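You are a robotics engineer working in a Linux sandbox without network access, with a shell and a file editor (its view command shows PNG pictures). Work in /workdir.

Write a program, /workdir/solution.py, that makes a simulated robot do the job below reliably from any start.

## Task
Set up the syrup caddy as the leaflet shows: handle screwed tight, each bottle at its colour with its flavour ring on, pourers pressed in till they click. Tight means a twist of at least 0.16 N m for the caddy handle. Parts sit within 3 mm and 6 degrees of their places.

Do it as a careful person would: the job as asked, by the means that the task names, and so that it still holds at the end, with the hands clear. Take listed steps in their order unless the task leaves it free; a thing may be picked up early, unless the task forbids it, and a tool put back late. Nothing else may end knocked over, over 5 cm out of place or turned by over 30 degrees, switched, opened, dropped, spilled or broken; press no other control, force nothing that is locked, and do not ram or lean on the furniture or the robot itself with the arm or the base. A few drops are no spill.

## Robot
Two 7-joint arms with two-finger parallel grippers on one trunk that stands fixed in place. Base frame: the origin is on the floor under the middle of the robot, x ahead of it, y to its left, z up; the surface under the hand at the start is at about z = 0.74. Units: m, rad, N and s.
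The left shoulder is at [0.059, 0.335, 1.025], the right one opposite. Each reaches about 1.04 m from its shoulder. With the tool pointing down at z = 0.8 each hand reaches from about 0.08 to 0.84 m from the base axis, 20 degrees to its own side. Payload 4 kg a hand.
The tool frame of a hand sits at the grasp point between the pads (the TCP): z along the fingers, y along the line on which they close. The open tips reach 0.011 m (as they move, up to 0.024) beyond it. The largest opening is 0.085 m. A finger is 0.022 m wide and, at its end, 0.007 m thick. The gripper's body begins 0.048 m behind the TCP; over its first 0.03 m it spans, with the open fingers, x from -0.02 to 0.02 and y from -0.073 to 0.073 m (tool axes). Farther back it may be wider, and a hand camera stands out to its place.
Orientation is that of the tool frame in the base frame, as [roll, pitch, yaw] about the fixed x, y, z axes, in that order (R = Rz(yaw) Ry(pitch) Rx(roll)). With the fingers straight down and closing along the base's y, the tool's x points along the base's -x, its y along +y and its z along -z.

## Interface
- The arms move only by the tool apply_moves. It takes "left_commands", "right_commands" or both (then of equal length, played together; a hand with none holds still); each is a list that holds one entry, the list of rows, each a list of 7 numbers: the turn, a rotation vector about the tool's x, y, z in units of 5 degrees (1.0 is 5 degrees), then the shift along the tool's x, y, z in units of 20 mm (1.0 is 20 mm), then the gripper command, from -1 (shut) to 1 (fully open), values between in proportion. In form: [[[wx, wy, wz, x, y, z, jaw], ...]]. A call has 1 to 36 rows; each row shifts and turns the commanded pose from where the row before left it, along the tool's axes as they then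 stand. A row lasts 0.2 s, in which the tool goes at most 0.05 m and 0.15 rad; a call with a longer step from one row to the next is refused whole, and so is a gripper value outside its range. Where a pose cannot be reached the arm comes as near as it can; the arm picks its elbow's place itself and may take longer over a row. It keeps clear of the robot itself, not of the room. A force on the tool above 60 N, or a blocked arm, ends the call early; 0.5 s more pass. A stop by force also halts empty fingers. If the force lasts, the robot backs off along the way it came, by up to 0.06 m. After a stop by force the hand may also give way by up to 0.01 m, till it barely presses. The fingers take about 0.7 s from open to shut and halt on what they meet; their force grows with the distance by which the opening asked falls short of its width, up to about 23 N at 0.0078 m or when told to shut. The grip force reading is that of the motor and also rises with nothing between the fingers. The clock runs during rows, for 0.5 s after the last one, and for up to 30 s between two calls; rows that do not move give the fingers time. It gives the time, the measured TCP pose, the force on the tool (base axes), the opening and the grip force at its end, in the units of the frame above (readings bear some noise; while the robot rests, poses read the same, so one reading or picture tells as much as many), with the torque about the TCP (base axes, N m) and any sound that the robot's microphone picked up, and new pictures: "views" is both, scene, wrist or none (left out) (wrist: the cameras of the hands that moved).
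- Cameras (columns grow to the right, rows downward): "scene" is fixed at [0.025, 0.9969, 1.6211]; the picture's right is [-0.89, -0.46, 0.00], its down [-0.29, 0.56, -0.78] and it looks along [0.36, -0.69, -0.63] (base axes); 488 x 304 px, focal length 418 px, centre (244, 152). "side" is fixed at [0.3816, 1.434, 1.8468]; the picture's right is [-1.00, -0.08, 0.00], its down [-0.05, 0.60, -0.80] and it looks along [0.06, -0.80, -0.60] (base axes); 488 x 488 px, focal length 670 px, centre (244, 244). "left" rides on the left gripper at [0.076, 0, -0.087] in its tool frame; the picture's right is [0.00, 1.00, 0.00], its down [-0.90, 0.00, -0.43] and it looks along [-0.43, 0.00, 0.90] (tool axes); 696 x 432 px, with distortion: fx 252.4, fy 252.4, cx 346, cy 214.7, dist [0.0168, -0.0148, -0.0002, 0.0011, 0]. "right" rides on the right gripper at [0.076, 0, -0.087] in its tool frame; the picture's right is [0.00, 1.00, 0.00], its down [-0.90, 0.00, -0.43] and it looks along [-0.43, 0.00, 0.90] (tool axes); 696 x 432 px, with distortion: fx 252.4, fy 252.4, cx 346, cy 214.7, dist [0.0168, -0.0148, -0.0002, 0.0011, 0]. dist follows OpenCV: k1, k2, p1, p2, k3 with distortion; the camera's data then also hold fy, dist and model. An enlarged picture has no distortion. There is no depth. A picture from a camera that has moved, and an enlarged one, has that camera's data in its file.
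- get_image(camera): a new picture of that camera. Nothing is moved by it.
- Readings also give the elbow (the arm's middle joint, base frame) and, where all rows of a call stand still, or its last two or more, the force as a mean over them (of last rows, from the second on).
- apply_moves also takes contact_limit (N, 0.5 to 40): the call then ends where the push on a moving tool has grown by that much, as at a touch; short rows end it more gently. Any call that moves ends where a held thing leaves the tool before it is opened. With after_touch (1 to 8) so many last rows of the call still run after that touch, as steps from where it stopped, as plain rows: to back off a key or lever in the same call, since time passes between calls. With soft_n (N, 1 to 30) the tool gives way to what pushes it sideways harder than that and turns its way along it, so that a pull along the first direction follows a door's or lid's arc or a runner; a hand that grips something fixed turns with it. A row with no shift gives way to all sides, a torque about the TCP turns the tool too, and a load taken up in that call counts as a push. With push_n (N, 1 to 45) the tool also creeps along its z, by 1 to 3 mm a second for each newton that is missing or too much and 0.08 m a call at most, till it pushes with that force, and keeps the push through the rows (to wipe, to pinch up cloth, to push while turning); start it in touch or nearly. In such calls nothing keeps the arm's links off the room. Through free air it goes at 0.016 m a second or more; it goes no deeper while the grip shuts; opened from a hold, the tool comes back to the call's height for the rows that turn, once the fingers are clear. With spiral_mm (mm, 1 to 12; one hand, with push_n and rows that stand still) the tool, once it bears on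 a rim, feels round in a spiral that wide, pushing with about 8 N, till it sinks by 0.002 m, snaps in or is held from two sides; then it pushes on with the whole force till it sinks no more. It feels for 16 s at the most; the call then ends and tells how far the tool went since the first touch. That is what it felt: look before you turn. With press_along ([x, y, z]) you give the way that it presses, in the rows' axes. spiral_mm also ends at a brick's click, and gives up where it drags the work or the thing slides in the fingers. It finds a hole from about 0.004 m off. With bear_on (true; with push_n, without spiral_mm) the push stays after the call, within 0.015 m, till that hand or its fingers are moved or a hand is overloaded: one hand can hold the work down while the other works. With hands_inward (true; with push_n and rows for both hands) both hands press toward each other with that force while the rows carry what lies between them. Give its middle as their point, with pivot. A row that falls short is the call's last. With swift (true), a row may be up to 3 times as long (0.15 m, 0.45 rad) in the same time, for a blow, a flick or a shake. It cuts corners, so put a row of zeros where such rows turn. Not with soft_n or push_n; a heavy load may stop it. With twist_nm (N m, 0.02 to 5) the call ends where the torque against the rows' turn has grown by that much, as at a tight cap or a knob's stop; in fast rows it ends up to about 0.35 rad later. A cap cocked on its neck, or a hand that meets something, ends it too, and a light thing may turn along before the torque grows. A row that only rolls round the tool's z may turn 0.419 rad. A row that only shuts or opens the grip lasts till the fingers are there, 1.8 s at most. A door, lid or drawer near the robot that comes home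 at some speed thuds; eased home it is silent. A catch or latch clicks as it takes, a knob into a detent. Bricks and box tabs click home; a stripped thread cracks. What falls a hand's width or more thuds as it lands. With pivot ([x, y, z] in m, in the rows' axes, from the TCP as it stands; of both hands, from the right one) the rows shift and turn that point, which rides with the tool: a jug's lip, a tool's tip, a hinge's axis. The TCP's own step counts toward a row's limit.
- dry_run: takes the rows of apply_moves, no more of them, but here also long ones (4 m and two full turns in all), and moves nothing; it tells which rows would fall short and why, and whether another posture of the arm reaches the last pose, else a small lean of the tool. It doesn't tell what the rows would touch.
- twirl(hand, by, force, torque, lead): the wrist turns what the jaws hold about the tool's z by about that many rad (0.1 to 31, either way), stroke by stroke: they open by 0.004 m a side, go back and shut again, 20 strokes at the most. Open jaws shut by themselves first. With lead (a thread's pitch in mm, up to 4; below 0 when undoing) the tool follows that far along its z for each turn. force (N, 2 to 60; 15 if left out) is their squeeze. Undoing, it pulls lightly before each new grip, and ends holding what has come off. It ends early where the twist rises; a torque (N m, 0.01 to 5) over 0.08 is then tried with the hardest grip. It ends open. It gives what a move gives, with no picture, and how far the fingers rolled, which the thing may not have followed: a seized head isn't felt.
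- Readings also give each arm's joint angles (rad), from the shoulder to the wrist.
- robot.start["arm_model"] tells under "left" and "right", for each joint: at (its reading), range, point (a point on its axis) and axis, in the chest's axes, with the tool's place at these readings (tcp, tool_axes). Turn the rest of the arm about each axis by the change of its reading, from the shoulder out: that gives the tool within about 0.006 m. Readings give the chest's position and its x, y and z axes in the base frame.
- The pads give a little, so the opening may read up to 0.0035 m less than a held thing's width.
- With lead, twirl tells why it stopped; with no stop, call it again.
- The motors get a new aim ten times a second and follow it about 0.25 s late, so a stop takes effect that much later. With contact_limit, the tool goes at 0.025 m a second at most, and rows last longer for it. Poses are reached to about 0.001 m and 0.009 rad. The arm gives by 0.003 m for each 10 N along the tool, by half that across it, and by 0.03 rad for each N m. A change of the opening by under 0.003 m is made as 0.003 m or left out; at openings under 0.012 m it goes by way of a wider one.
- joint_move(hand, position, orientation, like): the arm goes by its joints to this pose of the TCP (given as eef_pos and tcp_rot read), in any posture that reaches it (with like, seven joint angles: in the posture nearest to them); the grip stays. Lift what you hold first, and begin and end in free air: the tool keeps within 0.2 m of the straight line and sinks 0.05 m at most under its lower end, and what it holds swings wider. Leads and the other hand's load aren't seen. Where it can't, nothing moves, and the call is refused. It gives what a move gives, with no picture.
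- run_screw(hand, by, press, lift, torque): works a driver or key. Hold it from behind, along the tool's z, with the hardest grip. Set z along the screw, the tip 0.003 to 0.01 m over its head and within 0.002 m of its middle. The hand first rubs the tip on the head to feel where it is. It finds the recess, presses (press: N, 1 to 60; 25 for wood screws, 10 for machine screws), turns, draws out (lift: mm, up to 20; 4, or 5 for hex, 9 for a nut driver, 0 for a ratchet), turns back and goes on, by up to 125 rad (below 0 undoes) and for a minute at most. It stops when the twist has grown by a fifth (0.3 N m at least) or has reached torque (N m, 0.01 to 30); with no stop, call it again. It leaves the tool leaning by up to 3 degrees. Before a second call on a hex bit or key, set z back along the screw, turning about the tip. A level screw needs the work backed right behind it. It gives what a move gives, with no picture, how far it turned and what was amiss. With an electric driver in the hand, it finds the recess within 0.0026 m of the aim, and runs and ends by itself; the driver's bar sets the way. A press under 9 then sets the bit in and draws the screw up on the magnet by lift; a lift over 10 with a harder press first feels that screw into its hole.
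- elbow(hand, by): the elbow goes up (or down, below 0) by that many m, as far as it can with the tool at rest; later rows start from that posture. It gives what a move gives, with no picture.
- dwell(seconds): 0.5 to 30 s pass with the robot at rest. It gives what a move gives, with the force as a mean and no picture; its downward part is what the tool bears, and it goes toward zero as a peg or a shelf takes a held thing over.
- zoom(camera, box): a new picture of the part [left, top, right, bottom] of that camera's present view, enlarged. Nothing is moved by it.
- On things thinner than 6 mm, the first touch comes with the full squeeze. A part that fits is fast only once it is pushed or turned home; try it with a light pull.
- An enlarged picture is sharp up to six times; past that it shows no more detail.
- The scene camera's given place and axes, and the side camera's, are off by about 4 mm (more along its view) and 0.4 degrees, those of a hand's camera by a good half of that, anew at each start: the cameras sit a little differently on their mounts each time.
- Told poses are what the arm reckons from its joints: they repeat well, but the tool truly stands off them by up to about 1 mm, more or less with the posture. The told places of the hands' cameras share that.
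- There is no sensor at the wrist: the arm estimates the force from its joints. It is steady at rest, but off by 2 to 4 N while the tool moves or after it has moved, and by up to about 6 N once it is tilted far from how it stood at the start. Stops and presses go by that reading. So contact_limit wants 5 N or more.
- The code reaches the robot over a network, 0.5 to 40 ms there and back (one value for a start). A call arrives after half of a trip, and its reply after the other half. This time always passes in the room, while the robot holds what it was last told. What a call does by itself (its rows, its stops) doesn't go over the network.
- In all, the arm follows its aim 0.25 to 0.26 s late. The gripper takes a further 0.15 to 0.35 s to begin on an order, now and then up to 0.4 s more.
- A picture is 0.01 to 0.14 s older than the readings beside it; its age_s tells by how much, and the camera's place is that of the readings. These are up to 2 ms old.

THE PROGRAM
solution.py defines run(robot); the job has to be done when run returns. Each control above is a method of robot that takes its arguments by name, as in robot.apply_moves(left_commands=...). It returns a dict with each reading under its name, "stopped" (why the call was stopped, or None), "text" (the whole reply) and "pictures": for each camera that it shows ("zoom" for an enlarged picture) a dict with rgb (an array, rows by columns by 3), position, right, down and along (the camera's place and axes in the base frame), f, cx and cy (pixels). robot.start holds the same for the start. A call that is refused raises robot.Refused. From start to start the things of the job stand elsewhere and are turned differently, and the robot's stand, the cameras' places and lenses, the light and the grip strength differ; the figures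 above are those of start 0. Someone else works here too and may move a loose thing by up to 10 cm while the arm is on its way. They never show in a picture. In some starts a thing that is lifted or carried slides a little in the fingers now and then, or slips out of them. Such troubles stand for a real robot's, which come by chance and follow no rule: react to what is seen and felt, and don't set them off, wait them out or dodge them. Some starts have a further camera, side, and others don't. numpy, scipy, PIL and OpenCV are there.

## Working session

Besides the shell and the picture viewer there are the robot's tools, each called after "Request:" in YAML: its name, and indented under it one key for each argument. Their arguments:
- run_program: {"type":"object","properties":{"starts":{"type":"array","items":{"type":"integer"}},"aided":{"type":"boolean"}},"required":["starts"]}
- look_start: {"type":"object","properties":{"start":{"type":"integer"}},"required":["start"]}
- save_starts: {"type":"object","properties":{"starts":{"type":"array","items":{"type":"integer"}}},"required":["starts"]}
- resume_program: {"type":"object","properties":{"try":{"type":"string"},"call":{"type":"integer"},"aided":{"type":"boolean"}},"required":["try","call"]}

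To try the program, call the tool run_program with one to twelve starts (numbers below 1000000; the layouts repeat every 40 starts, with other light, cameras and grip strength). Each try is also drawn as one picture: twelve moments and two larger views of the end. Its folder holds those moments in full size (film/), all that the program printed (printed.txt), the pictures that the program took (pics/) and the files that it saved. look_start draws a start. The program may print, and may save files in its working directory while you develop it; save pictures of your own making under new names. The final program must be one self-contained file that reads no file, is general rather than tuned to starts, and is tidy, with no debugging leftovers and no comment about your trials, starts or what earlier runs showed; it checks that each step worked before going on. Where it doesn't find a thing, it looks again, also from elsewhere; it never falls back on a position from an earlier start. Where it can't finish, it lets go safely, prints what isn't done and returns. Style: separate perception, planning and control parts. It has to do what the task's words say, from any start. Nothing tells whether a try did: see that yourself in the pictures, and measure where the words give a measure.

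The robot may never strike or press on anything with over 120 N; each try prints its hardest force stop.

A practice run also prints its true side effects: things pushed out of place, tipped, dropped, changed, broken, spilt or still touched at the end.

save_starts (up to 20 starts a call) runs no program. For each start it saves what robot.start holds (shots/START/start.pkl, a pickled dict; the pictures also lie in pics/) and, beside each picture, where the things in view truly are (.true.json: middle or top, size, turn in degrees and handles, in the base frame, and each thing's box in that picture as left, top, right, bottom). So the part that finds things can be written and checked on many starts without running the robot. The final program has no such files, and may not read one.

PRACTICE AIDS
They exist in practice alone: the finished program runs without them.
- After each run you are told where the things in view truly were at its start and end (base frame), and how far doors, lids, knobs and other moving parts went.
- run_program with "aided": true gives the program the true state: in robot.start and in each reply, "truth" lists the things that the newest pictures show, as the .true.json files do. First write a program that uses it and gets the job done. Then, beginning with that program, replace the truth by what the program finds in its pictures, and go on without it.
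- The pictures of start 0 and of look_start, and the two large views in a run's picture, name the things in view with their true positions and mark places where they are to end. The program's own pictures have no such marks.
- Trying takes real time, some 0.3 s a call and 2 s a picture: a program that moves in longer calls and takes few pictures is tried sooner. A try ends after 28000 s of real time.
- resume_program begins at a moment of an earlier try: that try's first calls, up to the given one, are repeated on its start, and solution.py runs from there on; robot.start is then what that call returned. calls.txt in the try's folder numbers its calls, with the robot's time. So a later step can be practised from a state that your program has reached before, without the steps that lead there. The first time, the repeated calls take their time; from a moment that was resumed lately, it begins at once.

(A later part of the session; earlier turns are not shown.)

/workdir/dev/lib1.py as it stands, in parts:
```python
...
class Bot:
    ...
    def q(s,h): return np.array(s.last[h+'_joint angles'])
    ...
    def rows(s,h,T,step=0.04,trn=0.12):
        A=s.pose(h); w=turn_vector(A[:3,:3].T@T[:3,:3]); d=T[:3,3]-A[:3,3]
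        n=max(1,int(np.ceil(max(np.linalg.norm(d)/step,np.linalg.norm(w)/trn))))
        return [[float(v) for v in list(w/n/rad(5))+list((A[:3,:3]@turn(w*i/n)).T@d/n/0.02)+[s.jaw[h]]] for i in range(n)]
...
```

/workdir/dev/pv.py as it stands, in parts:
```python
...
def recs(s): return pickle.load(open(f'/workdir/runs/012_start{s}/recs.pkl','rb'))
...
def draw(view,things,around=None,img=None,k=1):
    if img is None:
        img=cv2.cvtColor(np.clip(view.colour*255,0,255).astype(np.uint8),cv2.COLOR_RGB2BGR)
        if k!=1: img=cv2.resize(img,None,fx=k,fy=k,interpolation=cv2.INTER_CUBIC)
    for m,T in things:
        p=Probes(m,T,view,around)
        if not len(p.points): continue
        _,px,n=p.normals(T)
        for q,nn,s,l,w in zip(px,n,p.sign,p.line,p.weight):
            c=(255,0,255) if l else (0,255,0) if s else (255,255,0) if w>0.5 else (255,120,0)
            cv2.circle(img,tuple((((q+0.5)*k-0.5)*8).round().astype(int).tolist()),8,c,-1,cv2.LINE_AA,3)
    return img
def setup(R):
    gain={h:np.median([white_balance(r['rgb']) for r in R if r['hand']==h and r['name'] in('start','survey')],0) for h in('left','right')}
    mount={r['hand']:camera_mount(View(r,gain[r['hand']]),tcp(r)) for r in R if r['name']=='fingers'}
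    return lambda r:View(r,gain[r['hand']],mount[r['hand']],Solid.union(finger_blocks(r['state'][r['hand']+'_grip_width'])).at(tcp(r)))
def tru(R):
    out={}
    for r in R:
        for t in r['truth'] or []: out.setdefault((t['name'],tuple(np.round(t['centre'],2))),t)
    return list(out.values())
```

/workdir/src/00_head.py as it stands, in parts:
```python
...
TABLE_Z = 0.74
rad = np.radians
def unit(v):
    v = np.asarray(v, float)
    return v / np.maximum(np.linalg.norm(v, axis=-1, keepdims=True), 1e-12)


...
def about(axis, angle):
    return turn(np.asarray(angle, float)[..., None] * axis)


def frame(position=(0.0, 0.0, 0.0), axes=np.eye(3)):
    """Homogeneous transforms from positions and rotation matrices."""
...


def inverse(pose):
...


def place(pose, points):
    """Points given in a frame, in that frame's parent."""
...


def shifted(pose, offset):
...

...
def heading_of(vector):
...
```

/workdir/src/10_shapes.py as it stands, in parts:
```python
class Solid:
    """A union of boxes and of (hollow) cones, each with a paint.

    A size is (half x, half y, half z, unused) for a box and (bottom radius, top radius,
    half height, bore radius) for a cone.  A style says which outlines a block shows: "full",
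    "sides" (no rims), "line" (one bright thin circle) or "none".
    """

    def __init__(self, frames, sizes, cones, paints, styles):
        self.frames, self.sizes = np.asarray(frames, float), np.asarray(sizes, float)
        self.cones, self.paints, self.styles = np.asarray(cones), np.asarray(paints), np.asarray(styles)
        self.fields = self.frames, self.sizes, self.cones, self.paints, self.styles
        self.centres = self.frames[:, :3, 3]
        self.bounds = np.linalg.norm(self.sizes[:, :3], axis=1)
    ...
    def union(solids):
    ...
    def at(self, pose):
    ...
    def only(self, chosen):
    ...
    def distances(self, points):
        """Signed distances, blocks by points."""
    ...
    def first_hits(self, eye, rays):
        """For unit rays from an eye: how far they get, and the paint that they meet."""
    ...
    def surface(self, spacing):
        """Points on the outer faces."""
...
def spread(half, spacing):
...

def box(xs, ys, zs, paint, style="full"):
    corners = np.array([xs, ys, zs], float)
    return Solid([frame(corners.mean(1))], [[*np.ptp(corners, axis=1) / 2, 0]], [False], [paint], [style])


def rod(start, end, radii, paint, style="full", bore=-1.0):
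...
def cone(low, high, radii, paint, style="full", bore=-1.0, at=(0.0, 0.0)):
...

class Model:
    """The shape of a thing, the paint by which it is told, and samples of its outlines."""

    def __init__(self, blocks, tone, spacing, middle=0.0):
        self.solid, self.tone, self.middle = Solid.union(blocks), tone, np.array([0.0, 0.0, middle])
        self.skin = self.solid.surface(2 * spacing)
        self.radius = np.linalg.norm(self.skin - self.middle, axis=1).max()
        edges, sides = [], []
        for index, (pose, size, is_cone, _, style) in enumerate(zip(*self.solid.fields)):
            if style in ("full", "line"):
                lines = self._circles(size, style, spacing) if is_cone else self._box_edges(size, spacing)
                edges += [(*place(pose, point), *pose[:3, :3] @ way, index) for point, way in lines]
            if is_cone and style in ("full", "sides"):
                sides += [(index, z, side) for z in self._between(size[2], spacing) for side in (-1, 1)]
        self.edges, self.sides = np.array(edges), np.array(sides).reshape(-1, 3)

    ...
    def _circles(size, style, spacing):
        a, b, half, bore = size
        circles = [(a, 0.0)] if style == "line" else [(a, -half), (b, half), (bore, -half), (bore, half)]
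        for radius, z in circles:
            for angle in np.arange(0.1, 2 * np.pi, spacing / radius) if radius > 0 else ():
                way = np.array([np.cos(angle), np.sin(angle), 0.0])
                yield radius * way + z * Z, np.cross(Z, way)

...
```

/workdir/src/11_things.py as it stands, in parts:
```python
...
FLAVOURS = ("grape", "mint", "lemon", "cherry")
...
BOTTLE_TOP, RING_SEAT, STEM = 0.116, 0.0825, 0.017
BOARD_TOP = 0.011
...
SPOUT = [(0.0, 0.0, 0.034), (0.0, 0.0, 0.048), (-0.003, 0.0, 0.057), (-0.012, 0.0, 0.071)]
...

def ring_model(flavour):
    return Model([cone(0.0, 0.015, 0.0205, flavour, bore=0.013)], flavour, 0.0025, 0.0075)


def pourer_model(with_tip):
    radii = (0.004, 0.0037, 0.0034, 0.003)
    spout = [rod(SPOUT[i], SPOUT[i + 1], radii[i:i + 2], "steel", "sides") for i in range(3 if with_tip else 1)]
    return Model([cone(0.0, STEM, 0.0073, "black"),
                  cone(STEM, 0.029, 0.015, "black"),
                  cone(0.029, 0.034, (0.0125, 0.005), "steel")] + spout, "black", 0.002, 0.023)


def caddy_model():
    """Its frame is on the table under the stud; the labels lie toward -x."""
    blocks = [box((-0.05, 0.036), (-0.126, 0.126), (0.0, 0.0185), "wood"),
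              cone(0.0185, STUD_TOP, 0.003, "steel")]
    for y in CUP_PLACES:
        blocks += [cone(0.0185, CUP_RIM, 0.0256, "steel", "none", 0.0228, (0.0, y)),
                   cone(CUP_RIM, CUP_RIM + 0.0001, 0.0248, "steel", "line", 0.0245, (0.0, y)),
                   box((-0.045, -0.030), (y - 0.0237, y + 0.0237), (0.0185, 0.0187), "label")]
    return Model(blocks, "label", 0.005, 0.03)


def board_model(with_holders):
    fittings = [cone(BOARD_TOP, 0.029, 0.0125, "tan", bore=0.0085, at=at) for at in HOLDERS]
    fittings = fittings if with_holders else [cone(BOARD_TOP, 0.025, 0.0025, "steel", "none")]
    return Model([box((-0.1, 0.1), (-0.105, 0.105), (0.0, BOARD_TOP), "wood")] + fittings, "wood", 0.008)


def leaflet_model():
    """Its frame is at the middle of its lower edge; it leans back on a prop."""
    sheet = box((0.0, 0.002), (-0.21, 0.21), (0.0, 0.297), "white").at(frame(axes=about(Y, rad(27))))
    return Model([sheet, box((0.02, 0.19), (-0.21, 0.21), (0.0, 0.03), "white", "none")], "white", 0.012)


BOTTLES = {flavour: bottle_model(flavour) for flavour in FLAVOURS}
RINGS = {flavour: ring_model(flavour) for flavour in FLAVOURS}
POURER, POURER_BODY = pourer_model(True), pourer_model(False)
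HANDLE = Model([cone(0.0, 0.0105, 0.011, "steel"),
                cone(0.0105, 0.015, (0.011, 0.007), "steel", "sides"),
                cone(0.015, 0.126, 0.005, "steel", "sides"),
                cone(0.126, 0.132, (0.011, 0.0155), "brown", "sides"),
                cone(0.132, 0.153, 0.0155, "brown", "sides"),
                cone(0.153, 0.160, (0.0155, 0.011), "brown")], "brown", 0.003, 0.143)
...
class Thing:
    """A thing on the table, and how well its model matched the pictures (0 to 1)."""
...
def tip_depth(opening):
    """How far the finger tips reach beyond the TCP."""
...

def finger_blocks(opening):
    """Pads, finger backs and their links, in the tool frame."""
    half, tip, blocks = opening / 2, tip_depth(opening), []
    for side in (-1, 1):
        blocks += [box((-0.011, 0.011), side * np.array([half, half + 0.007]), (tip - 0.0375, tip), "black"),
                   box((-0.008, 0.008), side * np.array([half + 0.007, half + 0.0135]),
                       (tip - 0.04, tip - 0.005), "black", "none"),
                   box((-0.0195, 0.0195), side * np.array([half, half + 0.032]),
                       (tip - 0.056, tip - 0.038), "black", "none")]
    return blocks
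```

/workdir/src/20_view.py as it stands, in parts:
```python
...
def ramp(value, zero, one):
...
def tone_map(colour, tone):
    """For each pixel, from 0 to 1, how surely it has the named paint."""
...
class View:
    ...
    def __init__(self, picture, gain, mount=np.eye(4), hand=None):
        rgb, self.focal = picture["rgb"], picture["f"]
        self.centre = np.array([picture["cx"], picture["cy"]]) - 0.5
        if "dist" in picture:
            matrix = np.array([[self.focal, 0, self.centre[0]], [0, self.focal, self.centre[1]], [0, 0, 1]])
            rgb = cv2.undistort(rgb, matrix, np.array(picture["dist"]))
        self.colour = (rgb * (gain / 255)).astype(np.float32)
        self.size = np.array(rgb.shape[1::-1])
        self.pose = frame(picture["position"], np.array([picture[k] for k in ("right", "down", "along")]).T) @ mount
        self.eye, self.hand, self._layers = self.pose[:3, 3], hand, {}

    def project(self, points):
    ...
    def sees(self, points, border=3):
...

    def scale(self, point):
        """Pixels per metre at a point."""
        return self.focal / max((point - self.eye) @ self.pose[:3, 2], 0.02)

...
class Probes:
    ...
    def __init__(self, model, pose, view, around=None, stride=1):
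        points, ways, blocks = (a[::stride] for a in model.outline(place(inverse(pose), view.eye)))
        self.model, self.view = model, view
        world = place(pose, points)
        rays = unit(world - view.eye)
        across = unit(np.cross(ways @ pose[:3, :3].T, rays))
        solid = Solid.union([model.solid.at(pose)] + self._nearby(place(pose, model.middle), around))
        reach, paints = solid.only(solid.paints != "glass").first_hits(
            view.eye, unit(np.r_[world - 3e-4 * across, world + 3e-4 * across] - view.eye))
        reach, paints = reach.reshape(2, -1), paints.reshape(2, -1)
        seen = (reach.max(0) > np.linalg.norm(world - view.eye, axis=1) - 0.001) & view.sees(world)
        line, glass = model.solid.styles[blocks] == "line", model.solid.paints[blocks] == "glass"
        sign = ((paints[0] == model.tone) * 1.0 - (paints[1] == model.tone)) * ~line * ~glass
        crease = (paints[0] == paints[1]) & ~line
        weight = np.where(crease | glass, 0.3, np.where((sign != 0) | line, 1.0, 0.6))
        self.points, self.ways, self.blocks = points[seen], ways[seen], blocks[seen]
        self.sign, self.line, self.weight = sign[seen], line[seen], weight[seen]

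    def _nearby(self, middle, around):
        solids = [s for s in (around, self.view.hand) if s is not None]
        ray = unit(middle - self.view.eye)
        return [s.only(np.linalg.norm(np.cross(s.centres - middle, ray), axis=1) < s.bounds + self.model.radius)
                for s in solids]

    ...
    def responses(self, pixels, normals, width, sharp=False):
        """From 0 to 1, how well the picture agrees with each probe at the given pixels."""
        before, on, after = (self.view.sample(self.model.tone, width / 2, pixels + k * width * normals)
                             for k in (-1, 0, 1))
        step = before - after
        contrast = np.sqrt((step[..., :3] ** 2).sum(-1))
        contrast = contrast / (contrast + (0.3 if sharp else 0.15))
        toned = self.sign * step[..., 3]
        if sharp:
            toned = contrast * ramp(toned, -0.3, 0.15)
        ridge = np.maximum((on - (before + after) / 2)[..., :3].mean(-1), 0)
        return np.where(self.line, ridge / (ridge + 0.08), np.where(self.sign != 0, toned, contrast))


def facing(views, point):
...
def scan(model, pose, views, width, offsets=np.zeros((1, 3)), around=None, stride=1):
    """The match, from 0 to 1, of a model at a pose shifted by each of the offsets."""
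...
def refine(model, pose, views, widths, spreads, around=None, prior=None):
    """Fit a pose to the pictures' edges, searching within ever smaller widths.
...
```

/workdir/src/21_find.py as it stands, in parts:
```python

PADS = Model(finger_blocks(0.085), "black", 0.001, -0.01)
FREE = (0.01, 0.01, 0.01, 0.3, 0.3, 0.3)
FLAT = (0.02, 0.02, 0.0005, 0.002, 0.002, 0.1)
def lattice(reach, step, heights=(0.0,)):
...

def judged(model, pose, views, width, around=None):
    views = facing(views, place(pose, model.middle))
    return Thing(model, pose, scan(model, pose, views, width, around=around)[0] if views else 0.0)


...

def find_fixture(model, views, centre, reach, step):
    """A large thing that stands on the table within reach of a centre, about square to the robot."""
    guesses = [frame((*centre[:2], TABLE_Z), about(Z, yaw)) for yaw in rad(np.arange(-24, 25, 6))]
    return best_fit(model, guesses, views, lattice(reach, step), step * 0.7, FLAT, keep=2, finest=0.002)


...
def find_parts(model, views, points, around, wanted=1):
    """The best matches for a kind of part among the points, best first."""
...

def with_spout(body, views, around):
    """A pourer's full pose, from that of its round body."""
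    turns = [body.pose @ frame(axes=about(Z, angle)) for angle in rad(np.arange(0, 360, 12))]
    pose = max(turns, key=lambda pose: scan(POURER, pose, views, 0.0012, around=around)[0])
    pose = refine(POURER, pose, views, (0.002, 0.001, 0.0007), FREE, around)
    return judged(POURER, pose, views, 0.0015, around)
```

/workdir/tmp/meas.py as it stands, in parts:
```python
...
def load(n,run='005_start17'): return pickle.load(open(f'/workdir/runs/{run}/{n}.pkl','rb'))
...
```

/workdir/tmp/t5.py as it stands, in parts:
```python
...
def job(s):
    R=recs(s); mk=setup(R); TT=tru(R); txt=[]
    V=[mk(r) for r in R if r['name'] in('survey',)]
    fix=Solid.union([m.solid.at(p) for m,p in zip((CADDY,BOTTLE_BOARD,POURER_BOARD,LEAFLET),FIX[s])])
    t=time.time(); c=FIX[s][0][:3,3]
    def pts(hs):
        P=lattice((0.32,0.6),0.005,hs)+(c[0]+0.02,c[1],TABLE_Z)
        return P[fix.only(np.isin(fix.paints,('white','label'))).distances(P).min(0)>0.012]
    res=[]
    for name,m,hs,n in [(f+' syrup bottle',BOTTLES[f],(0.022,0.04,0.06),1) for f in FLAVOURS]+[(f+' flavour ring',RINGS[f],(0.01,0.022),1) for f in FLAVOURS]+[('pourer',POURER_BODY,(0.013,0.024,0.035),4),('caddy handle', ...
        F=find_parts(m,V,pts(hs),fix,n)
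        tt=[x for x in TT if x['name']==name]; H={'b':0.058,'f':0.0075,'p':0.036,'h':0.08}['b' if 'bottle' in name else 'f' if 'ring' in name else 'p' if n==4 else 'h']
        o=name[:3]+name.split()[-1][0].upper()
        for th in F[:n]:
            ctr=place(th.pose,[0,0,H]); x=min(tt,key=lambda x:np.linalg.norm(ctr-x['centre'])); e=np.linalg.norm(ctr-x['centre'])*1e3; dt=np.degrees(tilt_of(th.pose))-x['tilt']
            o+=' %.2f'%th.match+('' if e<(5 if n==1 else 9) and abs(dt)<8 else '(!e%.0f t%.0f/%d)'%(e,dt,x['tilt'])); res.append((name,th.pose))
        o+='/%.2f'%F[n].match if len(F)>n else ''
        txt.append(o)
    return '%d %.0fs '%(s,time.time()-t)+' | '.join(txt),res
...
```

View /workdir/tmp/mp.png

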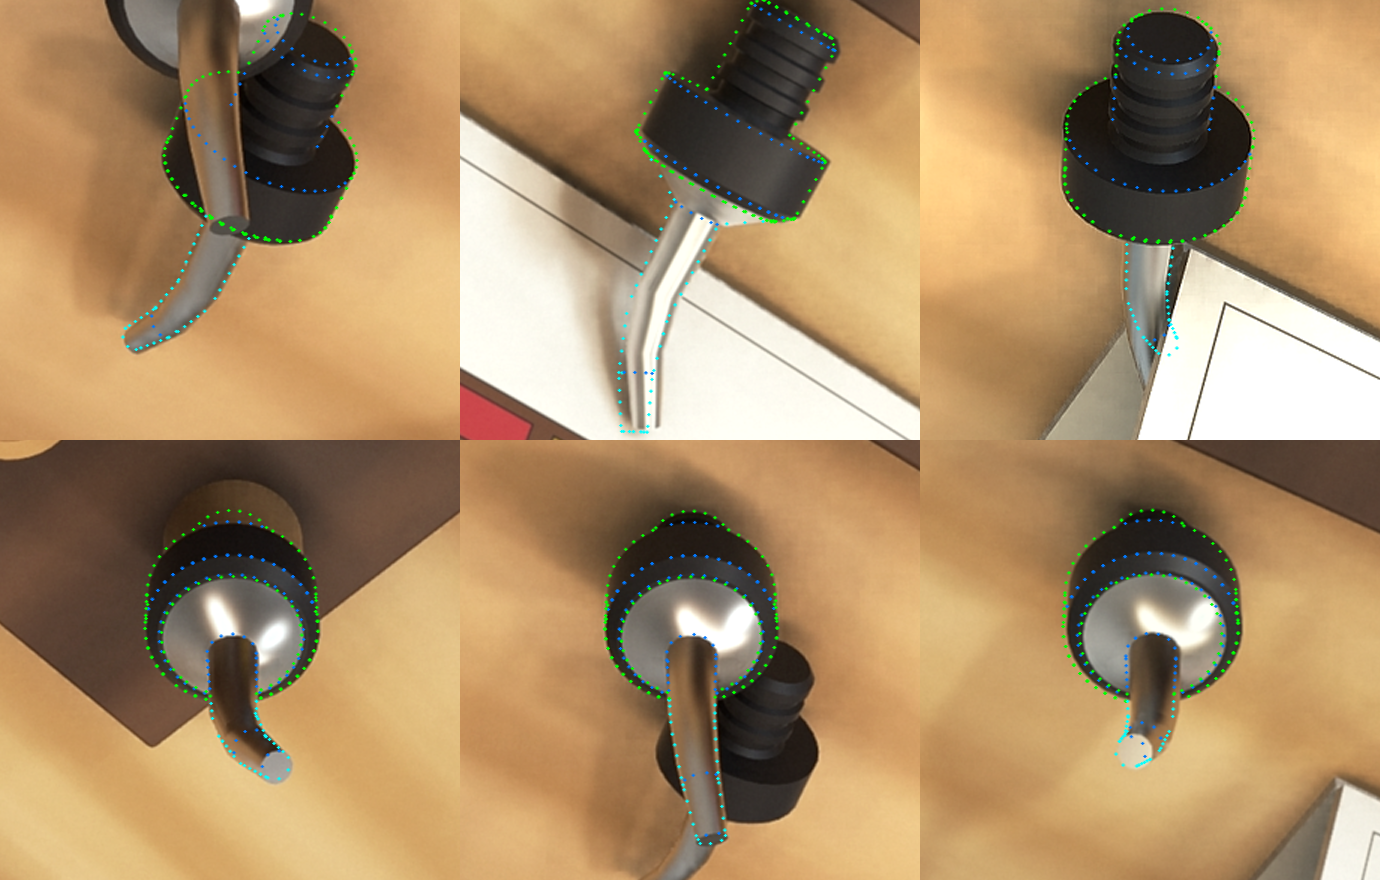

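```bash
cd /workdir; python3 - <<'E'
import re
s=open('src/11_things.py').read()
a=s.index('SPOUT = '); b=s.index('def ring_model')
s=s[:a]+'''SPOUT = [(0.0, 0.0, 0.034), (-0.0004, 0.0, 0.052), (-0.0039, 0.0, 0.0625), (-0.009, 0.0, 0.0712)]


def bottle_model(flavour):
    return Model([cone(0.0, 0.0785, 0.022, "glass", "sides"),
                  cone(0.0785, RING_SEAT, (0.022, 0.0135), "glass", "none"),
                  cone(RING_SEAT, BOTTLE_TOP - 0.001, 0.0123, "glass", "sides", bore=0.0085),
                  cone(BOTTLE_TOP - 0.001, BOTTLE_TOP, (0.0123, 0.0115), "glass", "top", bore=0.0085),
                  cone(0.0028, 0.079, 0.0198, flavour),
                  cone(0.0265, 0.0677, 0.0223, flavour, "sides"),
                  cone(0.0282, 0.0292, 0.0224, flavour, "line"),
                  cone(0.0650, 0.0660, 0.0224, flavour, "line")], flavour, 0.003, 0.048)


'''+s[b:]
a=s.index('def pourer_model'); b=s.index('def caddy_model')
s=s[:a]+'''def pourer_model(with_tip):
    spout = [rod(SPOUT[0], SPOUT[1], (0.0042, 0.0036), "steel", "sides"),
             rod(SPOUT[1], SPOUT[2], (0.0036, 0.003), "steel", "sides"),
             rod(SPOUT[2], SPOUT[3], (0.003, 0.0025), "steel", "top")]
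    return Model([cone(0.0, 0.0014, (0.0063, 0.0077), "black"),
                  cone(0.0014, STEM, 0.0077, "black", "sides"),
                  cone(STEM, 0.0272, 0.0148, "black"),
                  cone(0.0272, 0.029, (0.0148, 0.0122), "black", "sides"),
                  cone(0.029, 0.034, (0.012, 0.0042), "steel")] + spout[:3 if with_tip else 1],
                 "black", 0.002, 0.022)


'''+s[b:]
open('src/11_things.py','w').write(s)
s=open('src/10_shapes.py').read()
s=s.replace('''A style says which outlines a block shows: "full",
    "sides" (no rims), "line" (one bright thin circle) or "none".''','''A style says which outlines a block shows: "full",
    "sides" (no rims), "top" (sides and upper rim), "line" (one bright thin circle) or "none".''')
s=s.replace('if style in ("full", "line"):','if style in ("full", "top", "line"):').replace('style in ("full", "sides"):','style in ("full", "top", "sides"):')
s=s.replace('''circles = [(a, 0.0)] if style == "line" else [(a, -half), (b, half), (bore, -half), (bore, half)]
        for radius, z in circles:''','''circles = {"line": [(a, 0.0)], "top": [(b, half)], "full": [(a, -half), (b, half), (bore, -half), (bore, half)]}
        for radius, z in circles[style]:''')
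open('src/10_shapes.py','w').write(s)
s=open('src/20_view.py').read()
s=s.replace('''        weight = np.where(crease | glass, 0.3, np.where((sign != 0) | line, 1.0, 0.6))
''','''        weight = np.where(crease | glass, 0.2, np.where((sign != 0) | line, 1.0, 0.6))
''')
s=s.replace('''        return [s.only(np.linalg.norm(np.cross(s.centres - middle, ray), axis=1) < s.bounds + self.model.radius)
                for s in solids]''','''        return [s.only((np.linalg.norm(np.cross(s.centres - middle, ray), axis=1) < s.bounds + self.model.radius)
                       & (s.paints != "room")) for s in solids]''')
open('src/20_view.py','w').write(s)
s=open('src/21_find.py').read()
a=s.index('def judged'); b=s.index('def find_fixture')
s=s[:a]+'''def judged(model, pose, views, around=None, resting=False):
    """A thing with its match; one that should rest on something loses by floating or sinking in."""
    views = facing(views, place(pose, model.middle))
    match = scan(model, pose, views, 0.0018, around=around)[0] if views else 0.0
    if resting:
        clearance = around.distances(place(pose, model.skin)).min()
        match *= 1 - 0.3 * ramp(abs(clearance), 0.002, 0.01)
    return Thing(model, pose, match)


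def best_fit(model, guesses, views, offsets, width, spreads, around=None, keep=3, finest=0.001):
    """Scan guessed poses over the offsets, refine the first and the most promising, return the best."""
    found = []
    for pose in guesses:
        matches = scan(model, pose, views, width, offsets, stride=3)
        found.append(Thing(model, shifted(pose, offsets[matches.argmax()]), matches.max()))
    widths = np.geomspace(1.3 * width, finest, 4)
    chosen = found[:1] + sorted(found[1:], key=lambda t: -t.match)[:keep]
    poses = [refine(model, t.pose, views, widths, spreads, around) for t in chosen]
    return max((judged(model, pose, views, around, around is not None) for pose in poses), key=lambda t: t.match)


'''+s[b:]
s=s.replace("judged(POURER, pose, views, 0.0015, around)","judged(POURER, pose, views, around)")
s=s.replace("rad(np.arange(-24, 25, 6))]","rad([0, -6, 6, -12, 12, -18, 18, -24, 24])]").replace("FLAT, keep=2,","FLAT, keep=1,")
open('src/21_find.py','w').write(s)
s=open('tmp/t5.py').read()
s=s.replace("FIX[s])])","FIX[s])]+[box((0,1.3),(-1,1),(0.6,TABLE_Z),'room')])")
s=s.replace("[(f+' syrup bottle',BOTTLES[f],(0.022,0.04,0.06),1) for f in FLAVOURS]+[(f+' flavour ring',RINGS[f],(0.01,0.022),1) for f in FLAVOURS]","[(f+' flavour ring',RINGS[f],(0.01,0.022),1) for f in FLAVOURS]+[(f+' syrup bottle',BOTTLES[f],(0.022,0.04,0.06),1) for f in FLAVOURS]")
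s=s.replace("F=find_parts(m,V,pts(hs),fix,n)","P=pts(hs)\n        for nm,q in res:\n            if nm[:4]==name[:4]: P=P[np.linalg.norm(P[:,:2]-q[:2,3],axis=1)>0.04]\n        F=find_parts(m,V,P,fix,n)")
s=s.replace("r['name'] in('survey',)","r['name'] in('survey','start')")
s=s.replace("        txt.append(o)","        if '!' in o or 'R' not in o: txt.append(o)")
open('tmp/t5.py','w').write(s)
E
export OMP_NUM_THREADS=1 OPENBLAS_NUM_THREADS=1; python3 tmp/t5.py
```

```text
42 9s graB 0.21(!e15 t6/90)/0.11 | minB 0.33(!e568 t3/90)/0.19 | lemB 0.26/0.17 | cheB 0.38/0.15 | pouP 0.42 0.38 0.31 0.30/0.19 | cadH 0.62/0.28
48 17s graB 0.25/0.10 | minB 0.30/0.16 | lemB 0.28/0.17 | cheB 0.17(!e14 t1/0)/0.11 | pouP 0.43 0.38 0.32 0.28/0.21 | cadH 0.60/0.19
49 9s graB 0.31/0.12 | minB 0.42/0.13 | lemB 0.30/0.15 | cheB 0.35/0.12 | pouP 0.35 0.30 0.27(!e29 t119/0) 0.26(!e27 t124/0)/0.17 | cadH 0.62/0.20
51 15s graB 0.22(!e42 t3/90)/0.17 | minB 0.47/0.17 | lemB 0.17(!e390 t95/0)/0.16 | cheB 0.26/0.12 | pouP 0.57 0.49 0.43 0.37/0.23 | cadH 0.54/0.23
53 17s graB 0.31/0.13 | minB 0.26/0.16 | lemB 0.32/0.17 | cheB 0.19(!e25 t3/0)/0.17 | pouP 0.38 0.31 0.29 0.25/0.17 | cadH 0.59/0.22
58 16s graB 0.25/0.11 | minB 0.27/0.13 | lemB 0.28/0.21 | cheB 0.36/0.15 | pouP 0.39 0.32 0.23(!e635 t108/0) 0.19(!e173 t107/3)/0.08 | cadH 0.59/0.27
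64 15s graB 0.27/0.15 | minB 0.37/0.20 | lemB 0.35/0.15 | cheB 0.44/0.12 | pouP 0.58 0.22(!e160 t83/0) 0.12(!e188 t99/0) 0.11(!e157 t74/0)/0.11 | cadH 0.63/0.20
68 16s graB 0.25/0.13 | minB 0.27/0.15 | lemB 0.17(!e395 t6/0)/0.13 | cheB 0.29/0.12 | pouP 0.40 0.37 0.16(!e145 t6/90) 0.12(!e151 t15/90)/0.12 | cadH 0.60/0.18
69 16s graB 0.35/0.22 | minB 0.31(!e24 t-0/90)/0.13 | lemB 0.17(!e406 t90/0)/0.14 | cheB 0.46/0.21 | pouP 0.44 0.40 0.31 0.28/0.08 | cadH 0.56/0.20
72 15s minR 0.62(!e4 t10/0)/0.22 | graB 0.19(!e18 t3/90)/0.18 | minB 0.22/0.15 | lemB 0.24/0.13 | cheB 0.29/0.16 | pouP 0.37 0.30 0.27 0.25/0.21 | cadH 0.63/0.20
73 15s graB 0.19(!e22 t0/0)/0.13 | minB 0.47/0.17 | lemB 0.24/0.17 | cheB 0.41/0.17 | pouP 0.45 0.38 0.36 0.22(!e217 t65/3)/0.16 | cadH 0.61/0.27
74 14s minR 0.28(!e812 t85/0)/0.23 | graB 0.33 | minB 0.16(!e24 t6/90)/0.11 | lemB 0.15(!e397 t5/0)/0.12 | cheB 0.30/0.16 | pouP 0.50 0.34 0.19(!e585 t108/0) 0.17(!e209 t114/0)/0.11 | cadH 0.60/0.25
```

```bash
cd /workdir; cat > tmp/t7.py <<'E'
exec(open('/workdir/dev/pv.py').read())
PARTS=pickle.load(open('tmp/parts.pkl','rb')); rows=[]
for s,f in eval(sys.argv[1]):
    R=recs(s); mk=setup(R); name=f+' syrup bottle'; t=[t for t in tru(R) if t['name']==name][0]; c=np.array(t['centre'])
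    V=sorted(facing([mk(r) for r in R if r['name'] in('survey','start')],c),key=lambda v:-v.scale(c))[:3]
    T=dict(PARTS[s])[name]; row=[]
    for v in V:
        k=1.5*1400/v.scale(c)/1.3; im=draw(v,[(BOTTLES[f],T)],k=k); tm=cv2.resize(tone_map(v.colour,f).astype(np.float32),None,fx=k,fy=k); p=(v.project(c)*k).astype(int)
        for x in(im,np.dstack([tm*255]*3).astype(np.uint8)): row.append(cv2.copyMakeBorder(x,110,110,110,110,0)[p[1]:p[1]+220,p[0]:p[0]+220])
    while len(row)<6: row.append(row[0]*0)
    rows.append(np.hstack(row))
cv2.imwrite('tmp/m.png',np.vstack(rows))
E
python3 tmp/t7.py "[(42,'grape'),(48,'cherry'),(51,'lemon'),(69,'mint')]"
```

```text
(no output)
```

View /workdir/tmp/m.png

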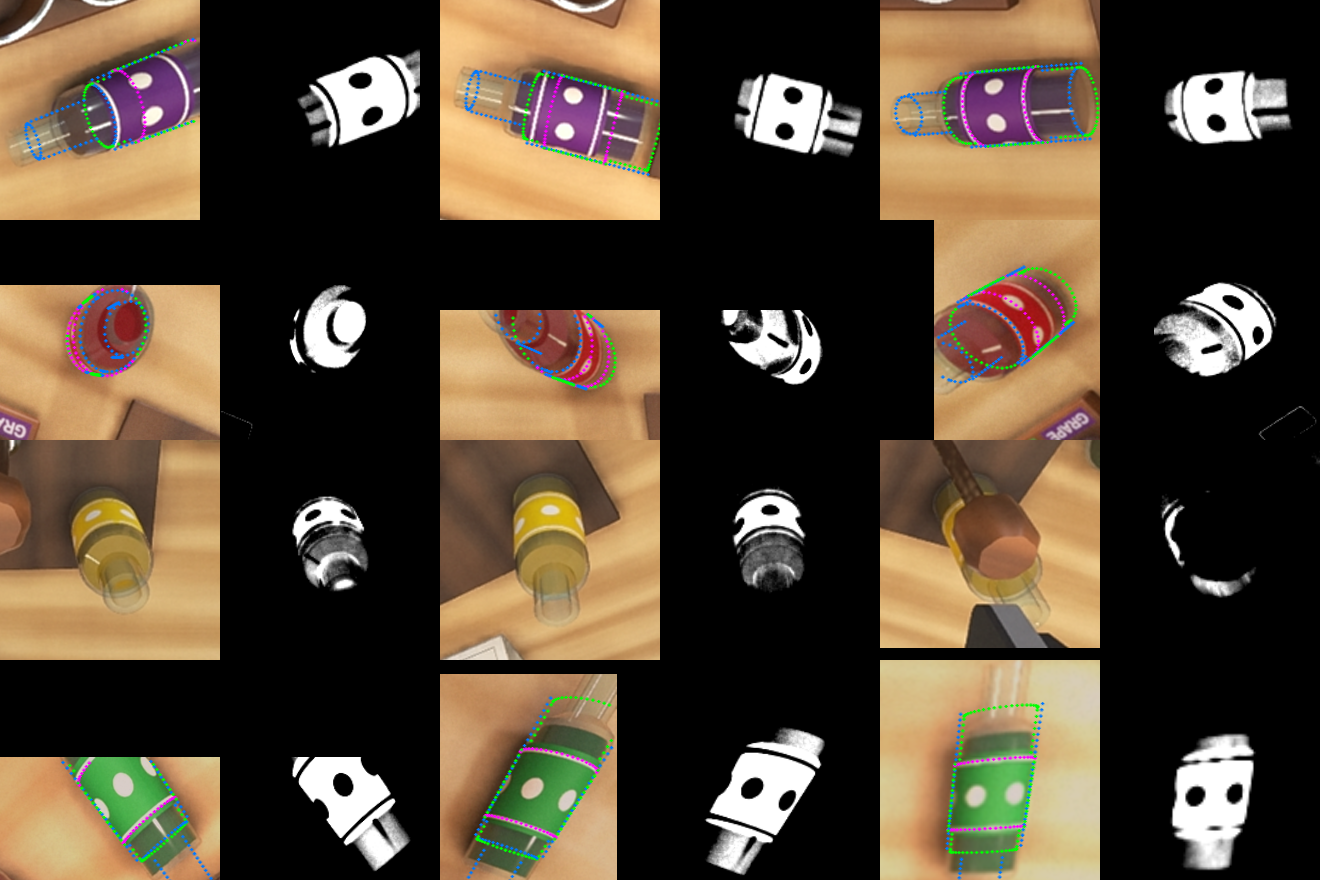

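```bash
cd /workdir; python3 - <<'E'
s=open('src/10_shapes.py').read()
a=s.index('class Model:')
s=s[:a]+'''EDGE, LINE, FILL = range(3)


class Model:
    """The shape of a thing, the paint by which it is told, and samples of its looks."""

    def __init__(self, kind, blocks, tone, spacing, middle=0.0):
        self.kind, self.tone, self.solid = kind, tone, Solid.union(blocks)
        self.middle, self.skin = middle * Z, self.solid.surface(2 * spacing)
        self.radius = np.linalg.norm(self.skin - self.middle, axis=1).max()
        marks, sides = [], []
        for index, (pose, size, is_cone, paint, style) in enumerate(zip(*self.solid.fields)):
            sample = self._cone_marks if is_cone else self._box_marks
            marks += [(*place(pose, point), *pose[:3, :3] @ way, index, role)
                      for point, way, role in sample(size, style, spacing, paint == tone)]
            if is_cone and style in ("full", "top", "sides"):
                sides += [(index, z, side) for side in (-1, 1) for z in between(size[2], spacing)]
        self.marks, self.sides = np.array(marks), np.array(sides).reshape(-1, 3)

    @staticmethod
    def _cone_marks(size, style, spacing, toned):
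        a, b, half, bore = size
        rims = {"top": [(b, half)], "full": [(a, -half), (b, half), (bore, -half), (bore, half)]}
        circles = [(*rim, EDGE) for rim in rims.get(style, [])] + [(a, 0.0, LINE)] * (style == "line")
        if toned and style in ("full", "sides"):
            circles += [((a + b) / 2, z, FILL) for z in between(half, 4 * spacing)]
            circles += [((r + max(bore, 0)) / 2, z, FILL) for r, z in ((a, -half), (b, half))]
        for radius, z, role in circles:
            step = spacing * (2 if role == FILL else 1)
            for angle in np.arange(0.1, 2 * np.pi, step / radius) if radius > 0 else ():
                way = np.array([np.cos(angle), np.sin(angle), 0.0])
                yield radius * way + z * Z, np.cross(Z, way), role

    @staticmethod
    def _box_marks(size, style, spacing, _):
        for axis, u, v in itertools.product(range(3), (-1, 1), (-1, 1)):
            for along in between(size[axis], spacing) if style == "full" and size[axis] > spacing / 4 else ():
                point = np.roll([along, u * size[(axis + 1) % 3], v * size[(axis + 2) % 3]], axis)
                yield point, np.eye(3)[axis], EDGE

    def outline(self, eye):
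        """Points, directions, blocks and roles of the samples for an eye, in the model's frame."""
        index, z, side = self.sides[:, 0].astype(int), self.sides[:, 1], self.sides[:, 2]
        poses, (a, b, half, _) = self.solid.frames[index], self.solid.sizes[index].T
        local, slope = place(inverse(poses), eye), (b - a) / (2 * half)
        cosine = ((a + b) / 2 + slope * local[:, 2]) / (np.hypot(local[:, 0], local[:, 1]) + 1e-9)
        angle = heading_of(local) + side * np.arccos(np.clip(cosine, -1, 1))
        out = np.c_[np.cos(angle), np.sin(angle), 0 * angle]
        points = out * ((a + b) / 2 + slope * z)[:, None] + z[:, None] * Z
        points, ways = ((poses[:, :3, :3] @ v[..., None])[..., 0] for v in (points, out * slope[:, None] + Z))
        silhouettes = np.c_[points + poses[:, :3, 3], ways, index, np.full(len(index), EDGE)]
        rows = np.r_[self.marks, silhouettes[np.abs(cosine) < 1]]
        return rows[:, :3], rows[:, 3:6], rows[:, 6].astype(int), rows[:, 7].astype(int)
'''
s=s.replace('''def box(xs''','''def between(half, spacing):
    steps = spread(half, spacing)
    return (steps[1:] + steps[:-1]) / 2


def box(xs''')
open('src/10_shapes.py','w').write(s)

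s=open('src/11_things.py').read()
s=s.replace('return Model([cone(0.0, 0.0785','return Model("bottle", [\n                  cone(0.0, 0.0785').replace('cone(0.0028, 0.079, 0.0198, flavour)','cone(0.0028, 0.079, 0.0198, "syrup")')
s=s.replace('return Model([cone(0.0, 0.015,','return Model("ring", [cone(0.0, 0.015,').replace('return Model([cone(0.0, 0.0014','return Model("pourer", [\n                  cone(0.0, 0.0014')
s=s.replace('return Model(blocks,','return Model("caddy", blocks,').replace('return Model([box((-0.1,','return Model("board", [box((-0.1,').replace('return Model([sheet','return Model("leaflet", [sheet').replace('HANDLE = Model([','HANDLE = Model("handle", [\n                ')
a=s.index('def finger_blocks')
s=s[:a]+'''def gripper_blocks(opening):
    """Pads, finger backs, links and palm, in the tool frame."""
    half, tip = opening / 2, tip_depth(opening)
    blocks = [box((-0.02, 0.02), (-0.04, 0.04), (-0.08, -0.05), "hand", "none")]
    for side in (-1, 1):
        blocks += [box((-0.011, 0.011), side * np.array([half, half + 0.007]), (tip - 0.0375, tip), "black"),
                   box((-0.008, 0.008), side * np.array([half + 0.007, half + 0.0135]),
                       (tip - 0.04, tip - 0.005), "black", "none"),
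                   box((-0.0195, 0.0195), side * np.array([half, half + 0.032]),
                       (tip - 0.056, tip - 0.038), "black", "none"),
                   box((-0.0195, 0.0195), side * np.array([half, 0.06 + 0.3 * half]),
                       (-0.11, tip - 0.056), "hand", "none")]
    return blocks
'''
open('src/11_things.py','w').write(s)

s=open('src/20_view.py').read()
a=s.index('        points, ways, blocks = '); b=s.index('    def _nearby')
s=s[:a]+'''        points, ways, blocks, roles = (a[::stride] for a in model.outline(place(inverse(pose), view.eye)))
        self.model, self.view = model, view
        world = place(pose, points)
        across = unit(np.cross(ways @ pose[:3, :3].T, world - view.eye))
        solid = Solid.union([model.solid.at(pose)] + self._nearby(place(pose, model.middle), around))
        reach, paints = solid.only(solid.paints != "glass").first_hits(
            view.eye, unit(np.r_[world - 3e-4 * across, world + 3e-4 * across] - view.eye))
        reach, paints = reach.reshape(2, -1), paints.reshape(2, -1)
        seen = (reach.max(0) > np.linalg.norm(world - view.eye, axis=1) - 0.001) & view.sees(world)
        toned, glass = paints == model.tone, model.solid.paints[blocks] == "glass"
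        seen &= toned.all(0) | (roles != FILL)
        sign = (toned[0] * 1.0 - toned[1]) * (roles == EDGE) * ~glass
        faint = glass | (paints[0] == paints[1])
        weight = np.where((sign != 0) | (roles != EDGE), 1.0, np.where(faint, 0.25, 0.6))
        self.points, self.ways, self.roles = points[seen], ways[seen], roles[seen]
        self.sign, self.weight = sign[seen], weight[seen]

'''+s[b:]
s=s.replace('''        return np.where(self.line, ridge / (ridge + 0.08), np.where(self.sign != 0, toned, contrast))''','''        edge = np.where(self.sign != 0, toned, contrast)
        return np.choose(self.roles, [edge, ridge / (ridge + 0.08), on[..., 3] * (not sharp)])''')
s=s.replace('''    def scale(self, point):''','''    def sees_past_hand(self, points):
        """Like sees, for many points that all lie beyond the fingers."""
        if self._free is None:
            pixels = np.stack(np.meshgrid(*(np.arange(0, n + 8, 8) for n in self.size)), -1)
            rays = unit(np.dstack([(pixels - self.centre) / self.focal, np.ones(pixels.shape[:2])]))
            reach = self.hand.first_hits(self.eye, rays.reshape(-1, 3) @ self.pose[:3, :3].T)[0]
            self._free = cv2.erode(np.isinf(reach).reshape(pixels.shape[:2]).astype(np.uint8), np.ones((3, 3)))
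        column, row = np.clip(self.project(points) / 8 + 0.5, 0, self.size // 8).astype(int).T
        return self.sees(points) & (self._free[row, column] > 0)

    def scale(self, point):''').replace("self.eye, self.hand, self._layers = self.pose[:3, 3], hand, {}","self.eye, self.hand, self._layers, self._free = self.pose[:3, 3], hand, {}, None")
open('src/20_view.py','w').write(s)

s=open('src/21_find.py').read()
s=s.replace('Model(finger_blocks(0.085)','Model("pads", gripper_blocks(0.085)')
a=s.index('def best_fit'); b=s.index('def with_spout')
s=s[:a]+'''def promising(model, guesses, views, offsets, width, around=None):
    """Each guessed pose at its best offset, with a rough match."""
    for pose in guesses:
        matches = scan(model, pose, views, width, offsets, around, stride=3)
        yield Thing(model, shifted(pose, offsets[matches.argmax()]), matches.max())


def best_of(things):
    return max(things, key=lambda thing: thing.match)


def find_fixture(model, views, centre, reach, step):
    """A large thing that stands on the table within reach of a centre, about square to the robot."""
    guesses = [frame((*centre[:2], TABLE_Z), about(Z, yaw)) for yaw in rad(np.arange(-24, 25, 6))]
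    rough = best_of(promising(model, guesses, views, lattice(reach, step), 0.7 * step))
    return judged(model, refine(model, rough.pose, views, np.geomspace(step, 0.002, 4), FLAT), views)


def hot_spots(views, tone, size, points, count):
    """The points, well apart, at which the views agree that they show the tone."""
    values = np.full((len(views), len(points)), np.nan)
    for row, view in zip(values, views):
        inside = np.flatnonzero(view.sees_past_hand(points))
        if len(inside):
            pixels = np.resize(view.project(points[inside]), (len(inside) // 1000 + 1, 1000, 2))
            tones = view.sample(tone, size * view.scale(points[inside].mean(0)), pixels)[..., 3]
            row[inside] = np.sqrt(np.maximum(tones.ravel()[:len(inside)], 0))
    score = (np.nansum(values, 0) / (np.isfinite(values).sum(0) + 1)) ** 2
    spots = []
    while len(spots) < count and score.max() > 0.05:
        spots.append(points[score.argmax()])
        score[np.linalg.norm(points[:, :2] - spots[-1][:2], axis=1) < 3.8 * size] = 0
    return spots


def resting_poses(model, spot):
    """The ways in which a part whose middle is near a spot may have come to rest; upright ones first."""
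    tilts = {"ring": {0: 1, 25: 6, 90: 4}, "pourer": {0: 1, 68: 8, 90: 12, 112: 12},
             "bottle": {0: 1, 90: 12}, "handle": {0: 1, 86: 24}}[model.kind]
    for tilt, count in tilts.items():
        for k in range(count):
            axes = about(Z, 2 * np.pi * k / count) @ about(Y, rad(tilt))
            above = -((model.skin - model.middle) @ axes[2]).min()
            levels = [TABLE_Z + above] + [TABLE_Z + BOARD_TOP + above] * (tilt == 0)
            for level in levels if spot[2] < levels[-1] + 0.025 else levels[:1] + [spot[2]]:
                yield frame(np.r_[spot[:2], level] - axes @ model.middle, axes)


def find_at(model, views, spot, around, reach=0.016):
    """The best pose for a part whose coloured middle is near a spot."""
    views = [view for view in views if view.sees_past_hand(spot[None])[0]]
    views = sorted(views, key=lambda v: -v.scale(spot) * (0.4 + v.sees(spot, 0.03 * v.scale(spot))))[:4]
    if not views:
        return Thing(model, frame(spot))
    width = 0.003 if model.kind == "pourer" else 0.004
    rough = list(promising(model, resting_poses(model, spot), views[:3], lattice(reach, width), width))
    rough = [best_of(rough[:2])] + sorted(rough[2:], key=lambda thing: -thing.match)[:2]

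    def settled(pose):
        pose = refine(model, pose, views, np.geomspace(1.2 * width, 0.001, 3), RESTING, around)
        return judged(model, pose, views, around, resting=True)

    best = best_of(settled(thing.pose) for thing in rough)
    if model.kind == "bottle":
        best = best_of([best, settled(best.pose @ frame((0, 0, 0.0942), about(X, np.pi)))])
    return best


def find_parts(model, views, points, around, wanted=1):
    """The best matches for a kind of part among the points, best first."""
    size = 0.006 if model.kind == "pourer" else 0.009
    found = [find_at(model, views, spot, around) for spot in hot_spots(views, model.tone, size, points, wanted + 3)]
    distinct = []
    for thing in sorted(found, key=lambda t: -t.match):
        if all(np.linalg.norm(thing.middle - other.middle) > 0.022 for other in distinct):
            distinct.append(thing)
    return distinct


'''+s[b:]
s=s.replace("FLAT = ","RESTING = (0.01, 0.01, 0.003, 0.15, 0.15, 0.3)\nFLAT = ")
open('src/21_find.py','w').write(s)
s=open('dev/pv.py').read()
s=s.replace('finger_blocks','gripper_blocks').replace("p.line,p.weight","p.roles,p.weight").replace("c=(255,0,255) if l else","c=(0,0,255) if l==2 else (255,0,255) if l else")
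open('dev/pv.py','w').write(s)
s=open('tmp/t5.py').read()
s=s.replace("in [(f+' flavour ring'","in [('caddy handle',HANDLE,(0.154,),1)]+[(f+' flavour ring'").replace(",('caddy handle',HANDLE,(0.154,),1)]:","]:")
s=s.replace("res.append((name,th.pose))","res.append((name,th.pose)); fix=Solid.union([fix,th.solid])")
open('tmp/t5.py','w').write(s)
E
export OMP_NUM_THREADS=1 OPENBLAS_NUM_THREADS=1; python3 tmp/t5.py
```

```text
42 18s cadH 0.67/0.29 | graB 0.53/0.18 | minB 0.53/0.17 | lemB 0.38/0.21 | cheB 0.59/0.19 | pouP 0.46 0.39 0.32 0.30/0.19
48 19s cadH 0.67/0.27 | graB 0.40/0.23 | minB 0.27(!e529 t91/0)/0.27 | lemB 0.42/0.22 | cheB 0.26(!e35 t96/0)/0.19 | pouP 0.44 0.43 0.34 0.29/0.24
49 20s cadH 0.67/0.26 | graB 0.33(!e22 t16/76)/0.32 | minB 0.56/0.19 | lemB 0.46/0.20 | cheB 0.34/0.21 | pouP 0.35 0.30 0.27 0.21/0.17
51 19s cadH 0.57/0.23 | graB 0.54/0.20 | minB 0.57/0.28 | lemB 0.40/0.26 | cheB 0.28(!e528 t89/0)/0.25 | pouP 0.65 0.57 0.45 0.40/0.32
53 20s cadH 0.64/0.25 | graB 0.47/0.23 | minB 0.31/0.25 | lemB 0.44/0.25 | cheB 0.38/0.27 | pouP 0.43 0.36(!e338 t-106/107) 0.33 0.32/0.27
58 19s cadH 0.64/0.25 | graB 0.37/0.24 | minB 0.28/0.26 | lemB 0.44/0.25 | cheB 0.48/0.27 | pouP 0.43 0.32 0.32(!e161 t92/3) 0.26/0.21
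64 17s cadH 0.69/0.26 | minR 0.67(!e6 t24/0)/0.46 | graB 0.40/0.18 | minB 0.56/0.18 | lemB 0.46/0.33 | cheB 0.59/0.22 | pouP 0.60 0.33 0.32 0.30(!e788 t89/0)/0.24
68 17s cadH 0.68/0.31 | graB 0.41/0.40 | minB 0.41/0.25 | lemB 0.39/0.32 | cheB 0.38/0.24 | pouP 0.45 0.43 0.41 0.32/0.32
69 17s cadH 0.66/0.25 | graB 0.53/0.27 | minB 0.55/0.17 | lemB 0.35(!e341 t89/0)/0.24 | cheB 0.57/0.28 | pouP 0.49 0.44 0.29 0.26/0.19
72 18s cadH 0.70/0.26 | graR 0.66(!e4 t8/0)/0.41 | graB 0.49/0.17 | minB 0.30/0.30 | lemB 0.38/0.35 | cheB 0.39/0.24 | pouP 0.37(!e726 t-5/90) 0.36 0.35 0.28/0.26
73 19s cadH 0.67/0.32 | graR 0.69(!e1 t11/0)/0.51 | graB 0.37/0.20 | minB 0.58/0.29 | lemB 0.39/0.22 | cheB 0.42/0.31 | pouP 0.44 0.38 0.36 0.35/0.29
74 18s cadH 0.65/0.23 | graB 0.51/0.26 | minB 0.59/0.17 | lemB 0.40/0.37 | cheB 0.27(!e34 t95/0)/0.23 | pouP 0.49 0.37 0.34 0.29(!e172 t94/0)/0.28
```

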